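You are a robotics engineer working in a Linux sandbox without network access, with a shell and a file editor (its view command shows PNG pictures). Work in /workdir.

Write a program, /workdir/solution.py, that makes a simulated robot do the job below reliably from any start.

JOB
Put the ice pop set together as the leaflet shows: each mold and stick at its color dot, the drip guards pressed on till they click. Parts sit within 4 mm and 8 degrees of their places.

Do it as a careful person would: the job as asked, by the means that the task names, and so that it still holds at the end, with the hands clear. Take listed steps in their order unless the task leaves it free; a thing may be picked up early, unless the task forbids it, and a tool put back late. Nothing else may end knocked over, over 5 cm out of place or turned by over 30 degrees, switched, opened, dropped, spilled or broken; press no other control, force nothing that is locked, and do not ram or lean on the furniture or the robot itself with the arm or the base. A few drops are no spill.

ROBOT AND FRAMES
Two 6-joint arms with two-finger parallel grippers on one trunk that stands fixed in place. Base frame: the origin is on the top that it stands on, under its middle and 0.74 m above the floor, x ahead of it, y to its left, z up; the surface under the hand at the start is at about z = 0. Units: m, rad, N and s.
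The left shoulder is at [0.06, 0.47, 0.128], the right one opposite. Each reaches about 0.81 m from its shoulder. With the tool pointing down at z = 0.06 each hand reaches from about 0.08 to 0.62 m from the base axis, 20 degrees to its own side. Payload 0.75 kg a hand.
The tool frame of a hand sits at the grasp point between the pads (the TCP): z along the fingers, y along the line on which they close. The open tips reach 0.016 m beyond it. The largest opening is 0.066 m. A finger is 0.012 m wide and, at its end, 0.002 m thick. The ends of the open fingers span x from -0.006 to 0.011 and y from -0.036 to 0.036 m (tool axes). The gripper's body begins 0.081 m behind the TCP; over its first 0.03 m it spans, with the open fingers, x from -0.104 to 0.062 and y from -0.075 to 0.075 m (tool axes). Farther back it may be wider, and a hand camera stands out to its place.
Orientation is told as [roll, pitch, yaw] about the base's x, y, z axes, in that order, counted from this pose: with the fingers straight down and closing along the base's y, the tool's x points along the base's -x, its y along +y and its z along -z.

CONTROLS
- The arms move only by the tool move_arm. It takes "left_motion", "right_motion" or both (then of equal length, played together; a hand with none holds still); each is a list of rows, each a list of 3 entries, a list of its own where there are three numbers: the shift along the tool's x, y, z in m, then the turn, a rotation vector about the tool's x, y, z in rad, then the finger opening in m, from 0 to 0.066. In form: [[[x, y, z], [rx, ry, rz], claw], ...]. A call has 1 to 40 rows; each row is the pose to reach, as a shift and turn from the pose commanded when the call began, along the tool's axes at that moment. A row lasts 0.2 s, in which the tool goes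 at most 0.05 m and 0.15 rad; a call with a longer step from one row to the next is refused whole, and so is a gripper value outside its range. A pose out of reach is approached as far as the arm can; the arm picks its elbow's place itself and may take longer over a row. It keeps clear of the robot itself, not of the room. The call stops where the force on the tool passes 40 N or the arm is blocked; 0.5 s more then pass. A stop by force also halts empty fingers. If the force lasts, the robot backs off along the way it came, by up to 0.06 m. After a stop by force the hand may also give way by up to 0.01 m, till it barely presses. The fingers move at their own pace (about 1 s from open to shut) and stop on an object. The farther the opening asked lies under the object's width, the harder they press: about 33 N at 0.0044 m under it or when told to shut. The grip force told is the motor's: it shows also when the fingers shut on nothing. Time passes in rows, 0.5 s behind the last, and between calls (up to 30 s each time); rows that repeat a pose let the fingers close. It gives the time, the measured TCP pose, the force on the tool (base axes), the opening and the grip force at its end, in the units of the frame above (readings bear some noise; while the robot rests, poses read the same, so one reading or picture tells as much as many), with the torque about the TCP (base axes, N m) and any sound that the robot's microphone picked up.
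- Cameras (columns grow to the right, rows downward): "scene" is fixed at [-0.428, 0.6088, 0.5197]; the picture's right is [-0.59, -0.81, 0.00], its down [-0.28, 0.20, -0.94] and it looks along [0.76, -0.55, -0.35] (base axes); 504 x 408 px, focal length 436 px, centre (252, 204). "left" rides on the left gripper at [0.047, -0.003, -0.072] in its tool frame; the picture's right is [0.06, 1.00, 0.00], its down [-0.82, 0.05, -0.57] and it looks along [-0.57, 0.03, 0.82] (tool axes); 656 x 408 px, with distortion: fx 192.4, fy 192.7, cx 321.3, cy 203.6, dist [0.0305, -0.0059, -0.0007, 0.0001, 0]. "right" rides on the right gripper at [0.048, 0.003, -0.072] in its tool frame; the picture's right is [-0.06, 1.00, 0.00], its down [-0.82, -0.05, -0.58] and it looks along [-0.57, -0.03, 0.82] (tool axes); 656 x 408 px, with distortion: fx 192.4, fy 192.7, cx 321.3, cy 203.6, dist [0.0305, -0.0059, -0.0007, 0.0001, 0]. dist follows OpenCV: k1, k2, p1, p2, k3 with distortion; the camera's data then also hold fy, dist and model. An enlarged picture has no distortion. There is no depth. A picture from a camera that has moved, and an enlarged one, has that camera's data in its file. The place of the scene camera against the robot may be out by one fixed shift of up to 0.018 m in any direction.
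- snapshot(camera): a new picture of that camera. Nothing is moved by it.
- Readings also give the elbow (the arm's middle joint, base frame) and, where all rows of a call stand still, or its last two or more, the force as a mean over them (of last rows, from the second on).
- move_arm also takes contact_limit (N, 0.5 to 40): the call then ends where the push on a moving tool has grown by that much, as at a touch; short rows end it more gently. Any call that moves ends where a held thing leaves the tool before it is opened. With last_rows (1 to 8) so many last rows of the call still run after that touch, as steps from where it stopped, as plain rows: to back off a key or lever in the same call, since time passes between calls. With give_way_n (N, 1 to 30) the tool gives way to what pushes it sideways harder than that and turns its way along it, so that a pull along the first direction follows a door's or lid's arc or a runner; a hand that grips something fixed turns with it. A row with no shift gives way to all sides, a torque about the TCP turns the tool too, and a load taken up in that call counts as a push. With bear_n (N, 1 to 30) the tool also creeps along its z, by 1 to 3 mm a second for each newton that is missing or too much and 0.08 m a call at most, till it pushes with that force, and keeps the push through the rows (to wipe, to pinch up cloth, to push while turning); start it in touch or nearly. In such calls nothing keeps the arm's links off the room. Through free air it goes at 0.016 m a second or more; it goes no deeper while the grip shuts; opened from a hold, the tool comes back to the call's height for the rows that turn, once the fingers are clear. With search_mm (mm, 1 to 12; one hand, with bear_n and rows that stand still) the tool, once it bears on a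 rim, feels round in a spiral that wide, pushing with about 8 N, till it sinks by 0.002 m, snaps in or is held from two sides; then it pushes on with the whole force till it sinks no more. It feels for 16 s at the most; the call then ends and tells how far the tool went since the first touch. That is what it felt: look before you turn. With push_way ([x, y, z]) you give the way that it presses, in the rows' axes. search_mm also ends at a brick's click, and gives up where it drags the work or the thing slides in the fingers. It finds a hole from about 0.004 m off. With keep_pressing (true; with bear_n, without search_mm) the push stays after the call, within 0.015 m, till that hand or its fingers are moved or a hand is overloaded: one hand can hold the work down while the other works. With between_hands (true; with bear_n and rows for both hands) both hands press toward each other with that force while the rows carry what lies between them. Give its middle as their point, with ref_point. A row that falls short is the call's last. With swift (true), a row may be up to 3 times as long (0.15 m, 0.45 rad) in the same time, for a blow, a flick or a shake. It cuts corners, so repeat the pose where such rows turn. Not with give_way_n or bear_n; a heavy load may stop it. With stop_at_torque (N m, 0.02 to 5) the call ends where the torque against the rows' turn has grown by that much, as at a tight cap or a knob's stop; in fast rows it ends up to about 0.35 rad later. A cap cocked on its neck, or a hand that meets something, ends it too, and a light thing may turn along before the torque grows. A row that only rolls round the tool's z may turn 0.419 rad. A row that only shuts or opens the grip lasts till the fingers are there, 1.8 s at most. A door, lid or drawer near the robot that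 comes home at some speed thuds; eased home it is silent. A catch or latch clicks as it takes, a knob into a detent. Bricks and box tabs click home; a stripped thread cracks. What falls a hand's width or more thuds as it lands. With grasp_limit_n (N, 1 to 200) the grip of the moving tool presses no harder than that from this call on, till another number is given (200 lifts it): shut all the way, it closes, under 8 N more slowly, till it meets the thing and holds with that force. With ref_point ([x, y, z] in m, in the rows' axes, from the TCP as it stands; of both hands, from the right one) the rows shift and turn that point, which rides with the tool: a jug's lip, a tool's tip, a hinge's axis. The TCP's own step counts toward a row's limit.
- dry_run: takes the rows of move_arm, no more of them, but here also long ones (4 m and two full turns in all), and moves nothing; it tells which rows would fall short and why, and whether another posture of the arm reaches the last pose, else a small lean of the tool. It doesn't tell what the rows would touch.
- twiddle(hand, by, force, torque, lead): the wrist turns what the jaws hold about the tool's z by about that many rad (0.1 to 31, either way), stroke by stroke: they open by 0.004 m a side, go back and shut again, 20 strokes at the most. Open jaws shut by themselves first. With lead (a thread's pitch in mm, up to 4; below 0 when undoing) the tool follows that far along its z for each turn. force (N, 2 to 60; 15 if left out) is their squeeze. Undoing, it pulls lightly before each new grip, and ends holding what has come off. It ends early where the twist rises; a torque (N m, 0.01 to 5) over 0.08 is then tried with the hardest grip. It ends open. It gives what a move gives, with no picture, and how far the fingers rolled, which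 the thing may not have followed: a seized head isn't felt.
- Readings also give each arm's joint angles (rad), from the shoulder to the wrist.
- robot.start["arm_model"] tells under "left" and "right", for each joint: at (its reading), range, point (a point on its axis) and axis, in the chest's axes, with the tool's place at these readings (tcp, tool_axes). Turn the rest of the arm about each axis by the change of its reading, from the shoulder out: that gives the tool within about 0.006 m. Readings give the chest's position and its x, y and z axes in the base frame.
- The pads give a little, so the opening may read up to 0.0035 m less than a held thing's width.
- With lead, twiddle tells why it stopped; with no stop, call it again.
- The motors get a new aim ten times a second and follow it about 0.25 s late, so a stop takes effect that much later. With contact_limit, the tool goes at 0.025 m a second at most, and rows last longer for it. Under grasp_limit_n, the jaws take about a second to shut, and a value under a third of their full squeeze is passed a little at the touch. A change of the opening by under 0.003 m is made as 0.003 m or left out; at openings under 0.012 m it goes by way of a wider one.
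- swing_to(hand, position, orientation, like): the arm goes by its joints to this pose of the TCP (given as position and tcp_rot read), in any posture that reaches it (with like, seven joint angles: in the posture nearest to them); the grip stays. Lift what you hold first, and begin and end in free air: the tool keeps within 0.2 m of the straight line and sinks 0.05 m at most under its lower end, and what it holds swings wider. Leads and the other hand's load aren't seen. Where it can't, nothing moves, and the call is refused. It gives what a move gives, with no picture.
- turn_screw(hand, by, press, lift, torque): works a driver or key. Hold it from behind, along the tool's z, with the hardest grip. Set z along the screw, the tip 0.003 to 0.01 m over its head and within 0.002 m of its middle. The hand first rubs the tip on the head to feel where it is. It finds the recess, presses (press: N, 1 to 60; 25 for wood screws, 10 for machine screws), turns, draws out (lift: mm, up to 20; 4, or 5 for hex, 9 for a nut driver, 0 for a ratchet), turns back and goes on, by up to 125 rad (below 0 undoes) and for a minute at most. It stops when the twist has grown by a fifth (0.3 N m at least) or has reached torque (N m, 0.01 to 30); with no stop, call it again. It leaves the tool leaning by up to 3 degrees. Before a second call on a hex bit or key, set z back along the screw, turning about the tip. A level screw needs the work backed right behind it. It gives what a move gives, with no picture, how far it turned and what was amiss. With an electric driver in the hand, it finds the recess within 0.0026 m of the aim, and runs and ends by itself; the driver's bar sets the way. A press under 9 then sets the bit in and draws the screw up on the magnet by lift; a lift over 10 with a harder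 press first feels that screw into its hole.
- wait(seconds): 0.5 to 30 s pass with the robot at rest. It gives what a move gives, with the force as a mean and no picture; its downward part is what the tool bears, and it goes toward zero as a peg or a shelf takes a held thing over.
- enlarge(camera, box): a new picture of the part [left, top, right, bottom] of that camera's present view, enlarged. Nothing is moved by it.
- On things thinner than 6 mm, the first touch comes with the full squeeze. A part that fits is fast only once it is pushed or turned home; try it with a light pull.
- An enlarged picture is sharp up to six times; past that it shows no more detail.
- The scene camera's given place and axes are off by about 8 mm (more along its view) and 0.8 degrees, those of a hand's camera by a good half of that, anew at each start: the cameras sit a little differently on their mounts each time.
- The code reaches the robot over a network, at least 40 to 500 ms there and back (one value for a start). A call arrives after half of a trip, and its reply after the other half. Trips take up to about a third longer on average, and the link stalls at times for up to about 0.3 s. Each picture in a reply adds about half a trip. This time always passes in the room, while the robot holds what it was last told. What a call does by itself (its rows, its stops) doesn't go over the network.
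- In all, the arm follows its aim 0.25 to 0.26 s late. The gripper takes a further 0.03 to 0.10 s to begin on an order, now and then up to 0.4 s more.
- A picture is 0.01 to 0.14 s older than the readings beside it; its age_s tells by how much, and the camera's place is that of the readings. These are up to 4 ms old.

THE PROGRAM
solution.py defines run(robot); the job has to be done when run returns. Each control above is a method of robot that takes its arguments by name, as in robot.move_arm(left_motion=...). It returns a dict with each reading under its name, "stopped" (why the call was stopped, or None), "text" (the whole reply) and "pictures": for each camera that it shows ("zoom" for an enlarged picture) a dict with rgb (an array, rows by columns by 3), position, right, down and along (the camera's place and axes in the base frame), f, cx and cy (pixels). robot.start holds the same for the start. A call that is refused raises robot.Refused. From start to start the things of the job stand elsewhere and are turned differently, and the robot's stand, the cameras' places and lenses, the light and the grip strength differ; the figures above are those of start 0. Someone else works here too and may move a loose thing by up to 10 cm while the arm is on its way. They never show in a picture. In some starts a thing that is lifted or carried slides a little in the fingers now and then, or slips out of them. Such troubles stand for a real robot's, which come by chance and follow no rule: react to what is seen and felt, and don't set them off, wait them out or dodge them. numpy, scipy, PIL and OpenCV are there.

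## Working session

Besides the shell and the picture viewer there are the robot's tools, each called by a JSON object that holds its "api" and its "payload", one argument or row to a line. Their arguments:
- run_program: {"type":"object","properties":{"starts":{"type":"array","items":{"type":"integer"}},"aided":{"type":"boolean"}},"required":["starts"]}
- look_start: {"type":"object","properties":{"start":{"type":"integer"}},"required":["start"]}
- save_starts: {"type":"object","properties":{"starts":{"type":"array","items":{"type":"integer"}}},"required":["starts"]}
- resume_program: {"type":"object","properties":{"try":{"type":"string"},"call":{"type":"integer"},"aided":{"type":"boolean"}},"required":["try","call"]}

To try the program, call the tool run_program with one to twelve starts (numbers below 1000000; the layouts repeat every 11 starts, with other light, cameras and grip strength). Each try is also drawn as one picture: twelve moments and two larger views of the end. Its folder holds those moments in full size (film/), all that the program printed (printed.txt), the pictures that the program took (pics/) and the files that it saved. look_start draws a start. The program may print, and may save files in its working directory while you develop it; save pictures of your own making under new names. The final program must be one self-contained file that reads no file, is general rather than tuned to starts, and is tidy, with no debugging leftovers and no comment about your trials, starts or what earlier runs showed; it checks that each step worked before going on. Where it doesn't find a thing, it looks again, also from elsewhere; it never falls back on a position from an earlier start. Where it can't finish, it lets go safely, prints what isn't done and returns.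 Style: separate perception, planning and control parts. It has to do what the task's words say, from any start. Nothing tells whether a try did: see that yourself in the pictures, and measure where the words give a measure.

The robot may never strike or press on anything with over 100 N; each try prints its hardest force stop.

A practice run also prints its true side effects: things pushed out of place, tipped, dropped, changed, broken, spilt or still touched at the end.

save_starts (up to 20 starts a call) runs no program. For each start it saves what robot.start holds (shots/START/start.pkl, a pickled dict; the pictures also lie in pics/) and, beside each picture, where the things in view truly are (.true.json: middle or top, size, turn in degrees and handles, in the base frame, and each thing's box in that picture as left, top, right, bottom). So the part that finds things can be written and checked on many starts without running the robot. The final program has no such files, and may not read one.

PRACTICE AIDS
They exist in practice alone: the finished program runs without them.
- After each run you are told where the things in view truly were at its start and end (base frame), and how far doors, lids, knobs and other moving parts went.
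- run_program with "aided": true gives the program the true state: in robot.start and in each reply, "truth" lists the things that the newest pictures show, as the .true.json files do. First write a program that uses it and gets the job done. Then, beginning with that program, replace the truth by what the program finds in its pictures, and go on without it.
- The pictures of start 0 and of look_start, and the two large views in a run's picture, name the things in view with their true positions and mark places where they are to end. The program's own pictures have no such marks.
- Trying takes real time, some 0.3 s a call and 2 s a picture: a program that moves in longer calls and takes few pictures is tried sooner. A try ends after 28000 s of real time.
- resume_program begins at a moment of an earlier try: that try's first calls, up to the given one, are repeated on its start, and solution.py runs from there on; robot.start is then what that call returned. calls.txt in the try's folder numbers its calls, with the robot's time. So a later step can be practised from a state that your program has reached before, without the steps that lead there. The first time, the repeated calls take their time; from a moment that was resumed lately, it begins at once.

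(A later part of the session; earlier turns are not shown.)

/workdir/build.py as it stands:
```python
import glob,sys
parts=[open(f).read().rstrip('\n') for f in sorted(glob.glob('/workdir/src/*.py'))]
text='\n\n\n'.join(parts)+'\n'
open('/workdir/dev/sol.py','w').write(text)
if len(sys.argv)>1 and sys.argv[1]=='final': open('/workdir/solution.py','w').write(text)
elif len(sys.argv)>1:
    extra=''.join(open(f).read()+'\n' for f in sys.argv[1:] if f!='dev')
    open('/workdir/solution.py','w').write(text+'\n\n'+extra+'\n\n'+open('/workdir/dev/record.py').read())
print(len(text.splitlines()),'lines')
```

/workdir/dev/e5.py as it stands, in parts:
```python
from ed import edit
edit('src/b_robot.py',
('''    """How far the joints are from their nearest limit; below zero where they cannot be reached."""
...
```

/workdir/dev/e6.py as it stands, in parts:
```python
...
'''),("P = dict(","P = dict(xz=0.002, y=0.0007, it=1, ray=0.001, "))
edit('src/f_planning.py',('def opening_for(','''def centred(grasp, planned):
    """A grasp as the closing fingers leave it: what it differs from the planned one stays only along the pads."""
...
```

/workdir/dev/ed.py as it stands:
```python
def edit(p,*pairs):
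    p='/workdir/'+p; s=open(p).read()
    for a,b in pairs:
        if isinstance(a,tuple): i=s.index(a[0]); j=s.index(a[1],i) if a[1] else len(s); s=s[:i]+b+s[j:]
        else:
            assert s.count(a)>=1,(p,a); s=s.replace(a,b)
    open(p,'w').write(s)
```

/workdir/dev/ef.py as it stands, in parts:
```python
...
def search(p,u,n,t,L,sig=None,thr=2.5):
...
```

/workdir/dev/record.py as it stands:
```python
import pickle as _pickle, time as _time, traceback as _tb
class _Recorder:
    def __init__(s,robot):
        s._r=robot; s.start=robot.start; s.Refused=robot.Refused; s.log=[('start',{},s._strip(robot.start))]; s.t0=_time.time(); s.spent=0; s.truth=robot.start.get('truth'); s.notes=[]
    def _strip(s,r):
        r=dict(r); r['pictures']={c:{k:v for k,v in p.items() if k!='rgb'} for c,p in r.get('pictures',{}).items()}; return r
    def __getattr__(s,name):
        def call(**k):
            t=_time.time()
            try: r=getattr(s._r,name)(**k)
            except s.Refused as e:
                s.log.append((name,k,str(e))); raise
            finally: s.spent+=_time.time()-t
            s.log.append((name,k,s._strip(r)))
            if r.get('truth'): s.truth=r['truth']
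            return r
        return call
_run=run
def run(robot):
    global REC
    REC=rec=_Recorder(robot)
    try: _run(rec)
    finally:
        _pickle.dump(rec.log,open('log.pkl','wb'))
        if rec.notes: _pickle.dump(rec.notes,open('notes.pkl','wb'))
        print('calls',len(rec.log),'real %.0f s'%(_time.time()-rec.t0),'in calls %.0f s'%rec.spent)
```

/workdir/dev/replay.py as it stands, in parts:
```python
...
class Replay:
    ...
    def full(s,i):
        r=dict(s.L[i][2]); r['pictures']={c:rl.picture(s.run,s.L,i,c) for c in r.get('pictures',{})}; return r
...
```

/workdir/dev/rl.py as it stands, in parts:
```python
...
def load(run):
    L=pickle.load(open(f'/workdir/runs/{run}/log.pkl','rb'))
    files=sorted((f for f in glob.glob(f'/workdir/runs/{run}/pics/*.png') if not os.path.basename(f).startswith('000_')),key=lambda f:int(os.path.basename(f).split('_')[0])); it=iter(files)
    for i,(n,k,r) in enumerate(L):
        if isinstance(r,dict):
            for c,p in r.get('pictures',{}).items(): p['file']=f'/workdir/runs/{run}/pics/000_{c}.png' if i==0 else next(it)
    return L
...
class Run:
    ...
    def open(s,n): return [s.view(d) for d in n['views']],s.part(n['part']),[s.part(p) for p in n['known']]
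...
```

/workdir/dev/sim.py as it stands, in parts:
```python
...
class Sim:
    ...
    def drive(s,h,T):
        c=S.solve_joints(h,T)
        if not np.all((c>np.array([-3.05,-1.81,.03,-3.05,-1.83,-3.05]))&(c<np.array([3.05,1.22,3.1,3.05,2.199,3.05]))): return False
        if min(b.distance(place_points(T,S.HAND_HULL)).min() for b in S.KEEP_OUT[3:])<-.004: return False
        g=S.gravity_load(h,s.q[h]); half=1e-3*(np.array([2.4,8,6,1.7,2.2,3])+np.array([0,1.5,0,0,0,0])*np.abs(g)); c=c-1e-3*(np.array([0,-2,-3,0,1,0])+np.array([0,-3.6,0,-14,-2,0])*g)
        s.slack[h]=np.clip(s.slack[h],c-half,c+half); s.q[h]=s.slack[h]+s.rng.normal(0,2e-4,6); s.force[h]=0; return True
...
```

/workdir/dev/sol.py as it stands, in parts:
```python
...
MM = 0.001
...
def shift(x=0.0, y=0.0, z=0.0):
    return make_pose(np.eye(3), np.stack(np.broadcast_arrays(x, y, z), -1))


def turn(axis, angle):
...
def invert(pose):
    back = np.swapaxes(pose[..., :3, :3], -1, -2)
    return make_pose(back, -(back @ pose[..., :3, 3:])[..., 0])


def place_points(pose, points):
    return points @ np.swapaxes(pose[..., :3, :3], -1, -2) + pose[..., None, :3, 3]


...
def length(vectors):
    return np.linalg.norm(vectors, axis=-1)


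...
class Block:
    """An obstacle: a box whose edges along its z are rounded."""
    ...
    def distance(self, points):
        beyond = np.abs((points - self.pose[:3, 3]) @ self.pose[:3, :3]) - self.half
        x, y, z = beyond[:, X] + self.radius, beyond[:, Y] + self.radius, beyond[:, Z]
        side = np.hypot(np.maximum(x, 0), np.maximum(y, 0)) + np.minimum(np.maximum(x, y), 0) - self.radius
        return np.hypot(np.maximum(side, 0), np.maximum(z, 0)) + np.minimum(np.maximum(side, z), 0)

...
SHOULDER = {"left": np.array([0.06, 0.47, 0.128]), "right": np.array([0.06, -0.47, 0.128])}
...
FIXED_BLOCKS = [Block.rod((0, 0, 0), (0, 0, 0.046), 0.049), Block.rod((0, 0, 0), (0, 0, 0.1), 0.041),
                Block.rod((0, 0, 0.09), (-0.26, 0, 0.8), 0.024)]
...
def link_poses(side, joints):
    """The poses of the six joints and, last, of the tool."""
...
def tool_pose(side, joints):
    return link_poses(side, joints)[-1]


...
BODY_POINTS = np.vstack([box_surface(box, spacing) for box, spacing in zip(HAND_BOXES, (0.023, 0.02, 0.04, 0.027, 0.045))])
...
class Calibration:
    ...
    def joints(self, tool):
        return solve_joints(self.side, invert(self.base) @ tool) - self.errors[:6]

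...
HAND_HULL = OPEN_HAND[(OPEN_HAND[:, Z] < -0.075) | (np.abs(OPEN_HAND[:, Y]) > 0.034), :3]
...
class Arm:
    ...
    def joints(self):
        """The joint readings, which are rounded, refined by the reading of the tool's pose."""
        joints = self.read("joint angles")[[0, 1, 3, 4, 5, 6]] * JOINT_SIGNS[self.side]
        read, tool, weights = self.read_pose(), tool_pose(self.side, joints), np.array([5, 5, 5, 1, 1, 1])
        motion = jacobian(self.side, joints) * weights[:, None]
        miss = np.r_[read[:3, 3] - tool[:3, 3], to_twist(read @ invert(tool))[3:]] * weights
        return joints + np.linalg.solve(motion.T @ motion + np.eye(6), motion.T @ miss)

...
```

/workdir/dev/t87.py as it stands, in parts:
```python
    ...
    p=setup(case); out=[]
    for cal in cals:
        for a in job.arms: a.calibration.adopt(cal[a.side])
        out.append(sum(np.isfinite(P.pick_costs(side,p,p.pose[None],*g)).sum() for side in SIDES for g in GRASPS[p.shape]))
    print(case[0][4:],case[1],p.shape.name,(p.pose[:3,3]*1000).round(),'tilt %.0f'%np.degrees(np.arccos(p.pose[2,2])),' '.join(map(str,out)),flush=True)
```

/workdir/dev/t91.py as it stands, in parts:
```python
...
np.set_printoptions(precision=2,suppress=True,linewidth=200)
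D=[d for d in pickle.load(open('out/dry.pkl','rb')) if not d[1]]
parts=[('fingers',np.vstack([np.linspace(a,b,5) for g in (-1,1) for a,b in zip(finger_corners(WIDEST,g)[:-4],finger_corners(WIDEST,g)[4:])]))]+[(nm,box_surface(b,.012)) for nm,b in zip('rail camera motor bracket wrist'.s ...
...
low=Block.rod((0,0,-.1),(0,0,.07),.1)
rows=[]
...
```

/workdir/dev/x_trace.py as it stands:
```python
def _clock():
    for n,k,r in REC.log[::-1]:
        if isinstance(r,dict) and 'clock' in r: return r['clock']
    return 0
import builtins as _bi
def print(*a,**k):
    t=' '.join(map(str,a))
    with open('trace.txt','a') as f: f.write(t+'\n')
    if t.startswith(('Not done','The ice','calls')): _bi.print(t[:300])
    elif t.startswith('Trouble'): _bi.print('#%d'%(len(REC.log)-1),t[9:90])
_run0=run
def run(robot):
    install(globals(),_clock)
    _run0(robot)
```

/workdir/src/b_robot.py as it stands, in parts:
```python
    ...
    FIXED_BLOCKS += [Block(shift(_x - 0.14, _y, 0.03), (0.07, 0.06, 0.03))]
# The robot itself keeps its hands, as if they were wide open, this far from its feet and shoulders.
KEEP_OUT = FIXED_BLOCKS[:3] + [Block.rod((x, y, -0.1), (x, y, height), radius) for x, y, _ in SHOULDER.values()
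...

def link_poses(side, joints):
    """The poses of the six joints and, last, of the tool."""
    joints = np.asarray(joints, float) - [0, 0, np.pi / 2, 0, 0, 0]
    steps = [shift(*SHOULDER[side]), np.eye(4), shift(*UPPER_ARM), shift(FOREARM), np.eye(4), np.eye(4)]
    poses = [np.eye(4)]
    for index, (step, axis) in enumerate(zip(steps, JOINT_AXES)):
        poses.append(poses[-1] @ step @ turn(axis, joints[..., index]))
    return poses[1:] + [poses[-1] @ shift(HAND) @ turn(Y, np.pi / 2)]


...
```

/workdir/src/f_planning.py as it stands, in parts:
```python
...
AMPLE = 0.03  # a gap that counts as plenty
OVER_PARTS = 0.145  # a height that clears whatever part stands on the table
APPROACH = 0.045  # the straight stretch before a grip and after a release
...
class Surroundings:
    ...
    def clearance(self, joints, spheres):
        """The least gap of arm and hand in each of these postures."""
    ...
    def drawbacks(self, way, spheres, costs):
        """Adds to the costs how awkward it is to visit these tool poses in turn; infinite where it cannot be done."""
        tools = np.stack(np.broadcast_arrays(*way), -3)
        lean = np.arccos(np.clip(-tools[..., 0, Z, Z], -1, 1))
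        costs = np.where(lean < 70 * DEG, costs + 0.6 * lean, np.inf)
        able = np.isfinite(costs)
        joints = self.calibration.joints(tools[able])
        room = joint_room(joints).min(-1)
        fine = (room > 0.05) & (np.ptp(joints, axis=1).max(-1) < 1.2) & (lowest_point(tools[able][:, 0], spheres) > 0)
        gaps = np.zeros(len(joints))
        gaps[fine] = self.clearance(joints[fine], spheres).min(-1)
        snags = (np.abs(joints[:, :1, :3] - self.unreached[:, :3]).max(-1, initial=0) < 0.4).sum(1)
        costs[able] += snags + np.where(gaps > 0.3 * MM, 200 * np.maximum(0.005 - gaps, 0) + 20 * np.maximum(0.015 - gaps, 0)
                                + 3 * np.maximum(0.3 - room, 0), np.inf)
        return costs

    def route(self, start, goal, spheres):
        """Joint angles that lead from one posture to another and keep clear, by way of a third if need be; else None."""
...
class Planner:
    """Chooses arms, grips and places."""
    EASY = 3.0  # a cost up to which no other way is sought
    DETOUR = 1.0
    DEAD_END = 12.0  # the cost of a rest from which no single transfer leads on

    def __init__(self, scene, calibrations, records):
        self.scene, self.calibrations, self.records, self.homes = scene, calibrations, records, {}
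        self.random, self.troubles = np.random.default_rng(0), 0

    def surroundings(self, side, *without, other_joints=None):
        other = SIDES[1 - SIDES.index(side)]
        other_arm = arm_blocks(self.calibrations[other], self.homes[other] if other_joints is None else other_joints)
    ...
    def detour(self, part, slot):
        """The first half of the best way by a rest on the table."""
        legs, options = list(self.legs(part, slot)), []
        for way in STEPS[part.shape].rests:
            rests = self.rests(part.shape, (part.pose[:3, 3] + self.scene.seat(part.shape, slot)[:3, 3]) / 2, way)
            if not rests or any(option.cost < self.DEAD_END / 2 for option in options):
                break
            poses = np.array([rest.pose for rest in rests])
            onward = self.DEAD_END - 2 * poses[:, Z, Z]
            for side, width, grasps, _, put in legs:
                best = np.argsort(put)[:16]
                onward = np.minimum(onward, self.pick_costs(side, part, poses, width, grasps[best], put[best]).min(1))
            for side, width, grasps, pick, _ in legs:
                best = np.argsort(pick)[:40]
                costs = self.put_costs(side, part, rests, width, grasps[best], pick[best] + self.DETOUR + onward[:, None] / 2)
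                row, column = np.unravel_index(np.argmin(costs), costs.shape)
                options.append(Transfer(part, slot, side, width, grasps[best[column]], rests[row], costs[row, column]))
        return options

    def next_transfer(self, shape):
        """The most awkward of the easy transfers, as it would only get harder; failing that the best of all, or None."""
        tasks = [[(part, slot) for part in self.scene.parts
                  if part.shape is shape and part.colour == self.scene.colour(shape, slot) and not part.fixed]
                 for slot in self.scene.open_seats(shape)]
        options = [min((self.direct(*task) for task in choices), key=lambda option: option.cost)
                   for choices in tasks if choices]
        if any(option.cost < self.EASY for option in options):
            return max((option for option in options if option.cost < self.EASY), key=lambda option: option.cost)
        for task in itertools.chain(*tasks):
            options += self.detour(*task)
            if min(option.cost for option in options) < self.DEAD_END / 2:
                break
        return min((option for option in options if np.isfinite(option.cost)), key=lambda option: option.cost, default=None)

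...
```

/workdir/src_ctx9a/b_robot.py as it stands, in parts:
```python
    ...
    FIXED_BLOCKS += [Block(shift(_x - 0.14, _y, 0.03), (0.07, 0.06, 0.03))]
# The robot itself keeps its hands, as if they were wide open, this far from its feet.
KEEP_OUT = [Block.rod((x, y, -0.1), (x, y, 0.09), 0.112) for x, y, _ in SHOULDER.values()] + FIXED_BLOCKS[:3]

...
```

```bash
cd /workdir/dev; cat >> t91.py <<'EOF'
print('----')
real=[('right',np.array(q)) for q in ([-0.005,-0.543,2.793,-0.553,0.679,-1.759],[-0.129,-0.485,2.758,-0.527,0.613,-1.881])]
for h,q in real:
    P=place_points(tool_pose(h,q),pts)-SHOULDER[h]*(1,1,0); g=low.distance(P); rows.append((2,g.min(),names[g.argmin()],P[g.argmin()],q,h,P))
names=np.array(names)
def gaps(r):
    q,h,P=r[4:7]; sh,up,fo=link_poses(h,q)[:3]; Q=P+SHOULDER[h]*(1,1,0); U=place_points(invert(up),Q); W=P@turn(Z,q[0])[:3,:3]
    rod=Block.rod((0,0,0),(0,0,.3),.001).distance(U); i=rod.argmin(); w=(names=='wrist'); b=names=='bracket'
    return 'upper %3.0f %-8s at %s | wrist %3.0f bracket %3.0f %s'%(1000*rod[i],names[i],(U[i]*1000).round(),1000*rod[w].min(),1000*rod[b].min(),(W[b][rod[b].argmin()]*1000).round())
for r in sorted([r for r in rows if r[4][2]>2.72 and r[1]>.021],key=lambda r:-r[4][2])[:40]: print(int(r[0]),'%3.0f'%(1000*r[1]),r[4][1:],gaps(r))
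EOF
python t91.py | sed -n '/----/,$p'
```

```text
----
0  28 [-0.5   2.92 -1.43  0.84  1.42] upper  88 wrist    at [89. -8. 46.] | wrist  88 bracket 176 [160. -51. 185.]
0  45 [-0.47  2.91  1.42  1.11 -1.25] upper  97 wrist    at [97.  2. -9.] | wrist  97 bracket 177 [166.  48. 172.]
0  50 [-0.47  2.9  -1.6   0.96  1.73] upper  84 wrist    at [85. -2. 38.] | wrist  84 bracket 182 [148. -68. 212.]
0  40 [-0.7   2.88 -1.32  0.68 -0.52] upper  97 wrist    at [96. 19. -7.] | wrist  97 bracket 125 [124. -11. 151.]
0  35 [-0.42  2.88 -1.28  1.24  1.48] upper  97 wrist    at [ 97. -14.  36.] | wrist  97 bracket 175 [138. -75. 209.]
0  35 [-0.65  2.86  1.18  1.02  0.54] upper  93 rail     at [ 50.  60. -52.] | wrist 101 bracket 119 [115.  22. 150.]
0  25 [-0.84  2.86  0.09  0.52 -1.55] upper  82 rail     at [ 46.   1. -68.] | wrist  98 bracket 124 [104.  45. 182.]
0  59 [-0.71  2.84 -1.36  1.04  0.64] upper 100 wrist    at [101.  -0.  -4.] | wrist 100 bracket 178 [164. -29. 193.]
0  27 [-0.8   2.84  0.27  0.51  1.58] upper  86 rail     at [ 51.  11. -69.] | wrist  99 bracket 113 [103. -24. 170.]
0  44 [-0.7   2.84  1.13  1.45 -0.79] upper  89 camera   at [52. 74.  4.] | wrist  93 bracket 166 [143.  55. 193.]
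0  27 [-0.77  2.83 -0.56  0.62 -1.48] upper  87 rail     at [ 53. -38. -59.] | wrist  97 bracket 103 [ 97.  27. 156.]
0  47 [-0.82  2.82  0.89  1.   -1.58] upper  95 wrist    at [ 87.  38. -11.] | wrist  95 bracket 166 [101.  77. 237.]
0  55 [-0.81  2.82 -0.85  0.69  1.46] upper 104 wrist    at [103. -22.  -0.] | wrist 104 bracket 177 [125. -70. 233.]
0  32 [-0.91  2.82 -0.42  1.02  0.78] upper  55 camera   at [ 44. -19. -30.] | wrist  91 bracket 156 [124. -77. 186.]
0  50 [-0.8   2.81  0.77  0.56 -1.87] upper 105 rail     at [ 68.  46. -66.] | wrist 106 bracket 159 [117.  67. 215.]
0  37 [-0.8   2.81 -0.89  1.04 -0.96] upper  73 rail     at [ 46. -49. -30.] | wrist  97 bracket 106 [100.  -3. 167.]
0  29 [-0.7   2.8  -0.67  1.17  1.5 ] upper  71 camera   at [ 54. -18. -44.] | wrist  85 bracket 150 [100. -92. 194.]
0  36 [-1.03  2.8  -0.23  0.8   1.9 ] upper  62 rail     at [ 47. -15. -40.] | wrist 100 bracket 115 [ 83. -49. 192.]
0  45 [-0.98  2.79 -0.24  0.76 -0.3 ] upper  89 camera   at [ 67. -32. -51.] | wrist  98 bracket 169 [139.  29. 222.]
0  37 [-0.98  2.79  0.12  0.73  1.81] upper  70 rail     at [ 52.  12. -46.] | wrist 100 bracket 109 [ 85. -34. 188.]
0  32 [-0.97  2.79 -0.51  0.91  1.82] upper  62 rail     at [ 48. -24. -32.] | wrist  97 bracket 137 [ 85. -71. 209.]
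1  23 [-0.82  2.79 -0.09  0.75 -1.44] upper  70 rail     at [ 55.  -1. -45.] | wrist 107 bracket 126 [113.  37. 174.]
0  73 [-0.86  2.79 -1.04  1.14  1.77] upper 106 wrist    at [102. -34.   1.] | wrist 106 bracket 174 [ 87. -78. 261.]
0  35 [-0.95  2.78  0.49  0.87 -2.49] upper  66 rail     at [ 51.  13. -40.] | wrist  99 bracket 107 [ 68.  56. 190.]
0 111 [-1.06  2.77 -1.13  0.93  1.81] upper 117 wrist    at [117. -15.  12.] | wrist 117 bracket 187 [ 74. -78. 283.]
1  29 [-0.63  2.77  0.75  0.83 -2.88] upper  92 rail     at [ 70.  20. -58.] | wrist 110 bracket 111 [ 62.  70. 190.]
0  61 [-1.14  2.77 -0.69  1.08  2.47] upper  66 rail     at [ 55. -32. -22.] | wrist 108 bracket 120 [ 50. -71. 213.]
0  85 [-1.14  2.77 -0.31  0.78  0.5 ] upper  91 camera   at [ 73. -21. -51.] | wrist 118 bracket 189 [126. -53. 259.]
0  23 [-0.87  2.76  0.22  1.09 -0.36] upper  57 camera   at [ 46.  13. -33.] | wrist 105 bracket 160 [148.  35. 181.]
0  90 [-1.01  2.76  1.16  1.38  0.7 ] upper  93 rail     at [65. 67. -7.] | wrist 117 bracket 126 [ 94.  31. 208.]
0 102 [-0.99  2.76  1.1   1.67 -1.61] upper  93 camera   at [69. 64.  5.] | wrist 110 bracket 180 [ 44.  80. 294.]
0  49 [-1.05  2.75  0.16  1.03 -0.39] upper  64 camera   at [ 52.  13. -37.] | wrist 109 bracket 167 [135.  51. 213.]
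0  38 [-1.05  2.75 -0.16  1.03  0.69] upper  67 camera   at [ 54.   5. -41.] | wrist 101 bracket 158 [123. -58. 209.]
0  60 [-1.04  2.75 -0.78  1.24 -0.21] upper  66 rail     at [ 58. -26. -23.] | wrist 104 bracket 145 [120. -31. 205.]
0  55 [-0.51  2.75  0.95  1.63 -2.35] upper  66 rail     at [53. 40. 21.] | wrist 103 bracket 139 [ 74.  81. 231.]
0  39 [-0.71  2.74  0.2   0.7  -2.72] upper  70 bracket  at [48. 51. -7.] | wrist 114 bracket  70 [ 41.  51. 154.]
0  57 [-1.03  2.74 -0.79  1.31  0.18] upper  80 rail     at [ 67. -15. -43.] | wrist 102 bracket 158 [129. -51. 206.]
0  58 [-1.01  2.74 -0.8   1.29  0.11] upper  78 rail     at [ 67. -17. -39.] | wrist 103 bracket 158 [130. -49. 204.]
0 103 [-0.92  2.74  1.13  1.55 -1.92] upper 102 rail     at [74. 72. 48.] | wrist 114 bracket 175 [ 52.  69. 292.]
0  47 [-0.99  2.73  0.37  1.14 -0.58] upper  65 camera   at [ 50.  24. -36.] | wrist 113 bracket 168 [136.  54. 212.]
```

```bash
cd /workdir/dev; cat >> t91.py <<'EOF'
print('====')
for r in rows[-2:]: print('%3.0f'%(1000*r[1]),r[2],(r[3]*1000).round(),r[4][1:],gaps(r))
import rl,re
for run in ('023_start7','023_start18','023_start9','023_start6'):
    L=rl.load(run); k0=0
    for i,(n,k,r) in enumerate(L):
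        if isinstance(r,dict) and 'short by' in r.get('text',''):
            k0+=1
            if k0<3: print(run,i,[m for m in k],len(k[list(k)[0]]),re.search(r'\(row[^)]*\)',r['text'])[0], r['left_position'],r['right_position'])
EOF
python t91.py | sed -n '/====/,$p'
```

```text
====
 11 bracket [79. 40. 81.] [-0.54  2.79 -0.55  0.68 -1.76] upper  85 bracket  at [ 60.  46. -40.] | wrist 103 bracket  85 [ 72.  46. 125.]
 12 bracket [89. 24. 82.] [-0.48  2.76 -0.53  0.61 -1.88] upper  86 bracket  at [ 61.  47. -40.] | wrist 117 bracket  86 [ 73.  47. 121.]
023_start7 169 ['left_motion'] 7 (row 2: the arm would meet the robot's body; short by 0.005 m and 0.0 rad) [0.2429, 0.4032, 0.0466] [0.2472, -0.4476, 0.3145]
023_start7 180 ['left_motion'] 7 (row 2: the arm would meet the robot's body; short by 0.004 m and 0.0 rad) [0.2535, 0.3867, 0.0462] [0.2471, -0.4476, 0.3145]
023_start18 179 ['left_motion'] 7 (row 2: the arm would meet the robot's body; short by 0.005 m and 0.0 rad) [0.243, 0.403, 0.0458] [0.2461, -0.4477, 0.3157]
023_start18 190 ['left_motion'] 7 (row 2: the arm would meet the robot's body; short by 0.004 m and 0.0 rad) [0.2526, 0.3867, 0.0457] [0.2461, -0.4477, 0.3157]
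```

```bash
cd /workdir/dev; export OMP_NUM_THREADS=1 OPENBLAS_NUM_THREADS=1; cat > t92.py <<'EOF'
import pickle,numpy as np
from sol import *
from scipy.optimize import least_squares
np.set_printoptions(precision=1,suppress=True,linewidth=200)
D=pickle.load(open('out/dry.pkl','rb'))
def data(pole):
    d=[x for x in D if x[1]==pole]; T=np.array([shift(*-(np.zeros(2) if pole else SHOULDER[x[0]][:2]))@(x[6][max(x[7]-2,0)] if x[7]<len(x[6]) else x[6][-1]) for x in d]); return T,np.array([x[7]<len(x[6]) for x in d])
T,B=data(0); TP,BP=data(1)
def cyl(P,r,z): s,t=length(P[...,:2])-r,P[...,2]-z; return np.hypot(np.maximum(s,0),np.maximum(t,0))+np.minimum(np.maximum(s,t),0)
def polegap(P): return np.min([b.distance(P.reshape(-1,3)).reshape(P.shape[:-1]) for b in FIXED_BLOCKS[:3]],0)
def report(nm,g,B): print(nm,'blocked',np.percentile(g[B],[0,2,10,25,50,75,90,98,100])*1000,'free',np.percentile(g[~B],[0,1,2,5,10])*1000)
H=place_points(T,HAND_HULL); HP=place_points(TP,HAND_HULL); body=HAND_HULL[:,2]<-.0751
def res(g,B): return np.where(B,g,np.minimum(g,0))*1000
f=lambda p:cyl(H,p[0],p[1]).min(1)-p[2]
p=least_squares(lambda p:res(f(p),B),[.1,.07,.015],loss='soft_l1',f_scale=2).x; print(p*1000); report('hull',f(p),B); report('pole hull',polegap(HP).min(1),BP)
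def model(p):
    s=np.linspace(0,1,7)[:,None]; F=(1-s)*p[2:6]+s*p[6:10]; return np.vstack([F,F*(1,-1,1,1),np.column_stack([BODY_POINTS,np.full(len(BODY_POINTS),p[10])])])
def g2(p,T,fn): m=model(p); return (fn(place_points(T,m[:,:3]))-m[:,3]).min(1)
p0=np.array([.1,.07,.003,.034,.01,.018,.003,.045,-.06,.03,.012])
p=least_squares(lambda p:np.r_[res(g2(p,T,lambda P:cyl(P,p[0],p[1])),B),30*(p-p0)],p0,loss='soft_l1',f_scale=2).x; print(p*1000); report('capsule',g2(p,T,lambda P:cyl(P,p[0],p[1])),B); report('pole',g2(p,TP,polegap),BP)
EOF
python t92.py
```

```text
[ 341.1  316.  -229. ]
hull blocked [-12.6  -9.3  -5.6  -2.8   0.4   2.3   4.2   7.8  32.8] free [-18.7  -6.1  -2.6   1.4   4.5]
pole hull blocked [-21.9 -18.2 -12.2  -9.3  -5.8  -1.7   1.3   5.1   6. ] free [-16.3 -15.9 -15.4 -13.9 -11.5]
[110.1  81.8   4.3  32.   15.6  10.   -1.8  38.8 -57.9  35.3  -1.2]
capsule blocked [-15.  -10.9  -6.6  -3.1   0.3   3.    5.4   8.3  34.2] free [-15.6  -4.1  -2.2   0.3   2.5]
pole blocked [-20.6 -18.3 -15.7 -12.4  -7.9  -4.4  -1.2   1.    1.8] free [-15.1 -14.6 -14.2 -12.7 -10.3]
```

```bash
cd /workdir/dev; export OMP_NUM_THREADS=1 OPENBLAS_NUM_THREADS=1; cat >> t92.py <<'EOF'
print('--')
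for r,z in ((.112,.09),(.114,.085),(.115,.08),(.112,.085),(.116,.088),(.11,.088)): report('%.3f %.3f'%(r,z),cyl(H,r,z).min(1),B)
g=cyl(H,.112,.09); k=g.argmin(1); P=H[np.arange(len(H)),k]; g=g.min(1); hp=HAND_HULL[k]
for lo,hi in ((0,.03),(.03,.05),(.05,.07),(.07,.085),(.085,.2)):
    m=(P[:,2]>=lo)&(P[:,2]<hi)&B; print(lo,hi,m.sum(),np.percentile(g[m],[2,25,50,75,98])*1000)
for lo,hi in ((.01,.02),(-.01,.01),(-.03,-.01),(-.055,-.03),(-.0751,-.055),(-.3,-.0751)):
    m=(hp[:,2]>=lo)&(hp[:,2]<hi)&B
    if m.sum(): print('hand z',lo,hi,m.sum(),np.percentile(g[m],[2,25,50,75,98])*1000)
EOF
python t92.py | sed -n '/^--/,$p'
```

```text
--
0.112 0.090 blocked [-12.5  -9.3  -6.1  -3.4  -0.7   1.9   4.2   7.3  29.8] free [-18.7  -7.   -3.8  -0.6   2.8]
0.114 0.085 blocked [-14.5 -10.2  -6.7  -3.4  -0.8   1.8   3.2   9.4  34.8] free [-20.7  -6.1  -3.5   1.7   5.6]
0.115 0.080 blocked [-13.5  -9.5  -6.5  -2.7  -0.3   2.    4.4  12.   39.8] free [-21.7  -5.9  -1.8   6.    9.3]
0.112 0.085 blocked [-12.5  -8.2  -5.   -2.1   1.    3.    4.8   9.4  34.8] free [-18.7  -4.4  -2.    2.7   6. ]
0.116 0.088 blocked [-16.5 -12.2  -8.8  -5.6  -3.   -0.7   0.8   6.4  31.8] free [-22.7  -8.1  -5.6  -1.1   2.5]
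0.110 0.088 blocked [-10.5  -7.3  -4.1  -1.4   1.4   4.1   6.2   9.3  31.8] free [-16.7  -5.   -1.8   1.4   4.9]
0 0.03 1 [0.7 0.7 0.7 0.7 0.7]
0.03 0.05 6 [-0.9  1.7  2.5  2.9  4.1]
0.05 0.07 31 [-12.2  -5.    0.5   3.1   6.6]
0.07 0.085 166 [-9.6 -5.1 -2.1  1.9  7.1]
0.085 0.2 155 [-4.2 -2.  -0.3  1.8  9.6]
hand z 0.01 0.02 47 [-5.3 -1.8  1.5  4.8 22.5]
hand z -0.01 0.01 73 [-8.6 -3.3 -0.9  1.3  6.7]
hand z -0.03 -0.01 80 [-9.5 -3.6 -1.   1.   5.3]
hand z -0.055 -0.03 115 [-9.3 -4.1 -0.7  2.2  6.2]
hand z -0.0751 -0.055 4 [-0.9  1.1  2.4  3.3  4. ]
hand z -0.3 -0.0751 40 [-10.7  -3.7  -1.7  -0.    4.1]
```

```bash
cd /workdir/dev; export OMP_NUM_THREADS=1 OPENBLAS_NUM_THREADS=1; python - <<'EOF'
from ed import edit
edit('src/b_robot.py',(('# The robot itself keeps','\n\n\ndef link_poses'),'''# The robot itself keeps its hands, as if they were wide open, this far from its feet.
KEEP_OUT = FIXED_BLOCKS[:3] + [Block.rod((x, y, -0.1), (x, y, 0.09), 0.114) for x, y, _ in SHOULDER.values()]'''))
edit('src/f_planning.py',
(('''        gaps = np.zeros(len(joints))
        gaps[fine]''','''        return costs

    def route'''),'''        gaps = np.full(len(joints), -AMPLE)
        gaps[fine] = self.clearance(joints[fine], spheres).min(-1)
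        snags = (np.abs(joints[:, :1, :3] - self.unreached[:, :3]).max(-1, initial=0) < 0.4).sum(1)
        costs[able] += snags + np.interp(gaps, *TIGHTNESS, left=np.inf) + 3 * np.maximum(0.3 - room, 0)
'''),
('''OVER_PARTS = 0.145''','''TIGHTNESS = MM * np.array([-3, 0, 0.5, 5, 15]), (7, 3, 1.2, 0.2, 0)  # gaps and their costs; below zero they eat into margins
OVER_PARTS = 0.145'''),
('DEAD_END = 12.0','DEAD_END = 20.0'),
('any(option.cost < self.DEAD_END / 2 for option in options)','any(option.cost < self.FAIR for option in options)'),
('if min(option.cost for option in options) < self.DEAD_END / 2:','if min(option.cost for option in options) < self.FAIR:'),
('onward[:, None] / 2)','onward[:, None])'),
('onward = self.DEAD_END - 2 * poses[:, Z, Z]','onward = self.DEAD_END - poses[:, Z, Z]'),
('''    EASY = 3.0  # a cost up to which no other way is sought
''','''    EASY, FAIR = 3.0, 7.0  # the costs up to which no detour, and no further detour, is sought
'''))
EOF
cd ..; python build.py; cd dev; sed -i 's/out.append(sum(np.isfinite(P.pick_costs(side,p,p.pose\[None\],\*g)).sum() for side in SIDES for g in GRASPS\[p.shape\]))/c=np.concatenate([P.pick_costs(side,p,p.pose[None],*g)[0] for side in SIDES for g in GRASPS[p.shape]]); out.append("%d:%.1f"%((c<4).sum(),c.min()))/; s/for cal in cals:/for cal in cals[::2]:/' t87.py; sed -i 's/if min(b.distance(place_points(T,S.HAND_HULL)).min() for b in S.KEEP_OUT\[3:\])<-.004/if min(b.distance(place_points(T,S.HAND_HULL)).min() for b in S.KEEP_OUT[3:])<-.005/' sim.py; timeout 560 python t87.py
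```

```text
2287 lines
start0 390 drip guard [ 199. -485.   13.] tilt 35 6:2.1 6:2.1 4:2.1 6:2.1 8:2.1 6:2.1 6:2.1 6:2.1 6:2.1
start1 221 mold [125.  94.  13.] tilt 88 24:2.1 24:2.1 24:2.1 24:2.1 24:2.1 24:2.1 24:2.1 24:2.1 24:2.1
start2 99 mold [364.  69.  13.] tilt 88 14:1.9 14:1.9 14:1.9 14:1.9 14:1.9 14:1.9 14:1.9 14:1.9 14:1.9
start5 323 drip guard [ 193. -465.   12.] tilt 30 12:1.9 11:2.0 12:1.8 17:1.8 7:2.4 17:1.8 12:1.8 14:1.8 12:1.8
start6 210 mold [-122.  320.   12.] tilt 89 17:1.5 17:1.5 17:1.5 17:1.5 17:1.5 17:1.5 17:1.5 17:1.5 17:1.5
start6 231 mold [ 76. 215.  12.] tilt 89 23:1.5 23:1.5 24:1.5 23:1.5 24:1.5 24:1.5 23:1.5 24:1.5 24:1.5
start9 361 mold [484. 213.  27.] tilt 93 17:0.8 17:0.8 17:0.8 17:0.8 17:0.8 17:0.8 17:0.8 17:0.8 17:0.8
start10 227 mold [190. 341.  11.] tilt 88 4:2.3 4:2.3 2:2.5 4:2.3 4:2.3 2:2.8 4:2.3 4:2.3 4:2.3
start10 376 drip guard [ 199. -465.   18.] tilt 1 8:1.3 4:1.3 4:1.8 4:1.3 4:1.3 4:1.3 4:1.3 4:1.3 4:1.3
start11 420 drip guard [ 199. -485.   14.] tilt 34 12:1.9 12:1.9 8:1.9 12:1.9 14:1.9 12:1.9 12:1.9 12:1.9 12:1.9
start12 181 mold [126.  94.  13.] tilt 88 21:2.1 21:2.1 21:2.1 21:2.1 21:2.1 21:2.1 21:2.1 21:2.1 21:2.1
start13 253 mold [364.  70.  14.] tilt 89 7:1.8 7:1.8 7:1.8 7:1.8 7:1.8 7:1.8 7:1.8 7:1.8 7:1.8
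start16 303 drip guard [ 193. -466.   13.] tilt 31 7:2.2 7:2.2 12:2.2 17:2.2 7:2.6 16:2.2 7:2.2 12:2.2 8:2.2
```

```bash
cd /workdir; ls; cat mk.sh; cat dev/all.sh; wc -l src/*.py
```

```text
build.py
dev
mk.sh
pics
runs
shots
solution.py
src
src_023
src_ctx9a
start0
summ.py
#!/bin/bash
# traced dev build
cd /workdir; python build.py dev dev/trace_hooks.py dev/x_trace.py "$@"
#!/bin/bash
# all.sh tag "options" starts...
export OMP_NUM_THREADS=1 OPENBLAS_NUM_THREADS=1; tag=$1; opt=$2; shift; shift; mkdir -p out
printf '%s\n' "$@" | xargs -P 2 -I{} sh -c "timeout 900 python sim.py {} $opt > out/$tag{}.txt 2>&1"
for n in "$@"; do echo "== $n"; grep -E "Trouble|RESULT|Not done|Error|SLIPS|MOVED" out/$tag$n.txt | sed 's/np.float64//g' | cut -c1-200 | uniq -c | tail -8; done
   126 src/a_geometry.py
   107 src/b_robot.py
   191 src/c_parts.py
   497 src/d_perception.py
    72 src/e_calibration.py
   169 src/e_scene.py
   399 src/f_planning.py
   244 src/h_control.py
   466 src/j_job.py
  2271 total
```

```bash
cd /workdir; python build.py; cd dev; time ./all.sh a "" 0 3 10 9
```

```text
2287 lines
== 0
      1 RESULT good 12/12 clock 1123 pics 121 calls 319 hits {'left load table': (-0.4), 'right load table': (-0.5), 'right load red mold': (-1.4)} real 116 s (sim 20)
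== 3
      1 RESULT good 12/12 clock 997 pics 108 calls 284 hits {'right load table': (-1.2), 'right load blue mold': (-1.6)} real 111 s (sim 17)
== 10
      1 RESULT good 12/12 clock 1105 pics 119 calls 312 hits {'left load table': (-1.1)} real 121 s (sim 20)
== 9
      1 RESULT good 12/12 clock 1067 pics 116 calls 303 hits {'left load table': (-0.4), 'right load table': (-0.7), 'right load blue mold': (-1.8), 'right load red mold': (-1.7)} real 116 s (sim 20)
real	3m52.641s
user	7m38.542s
sys	0m3.206s
```

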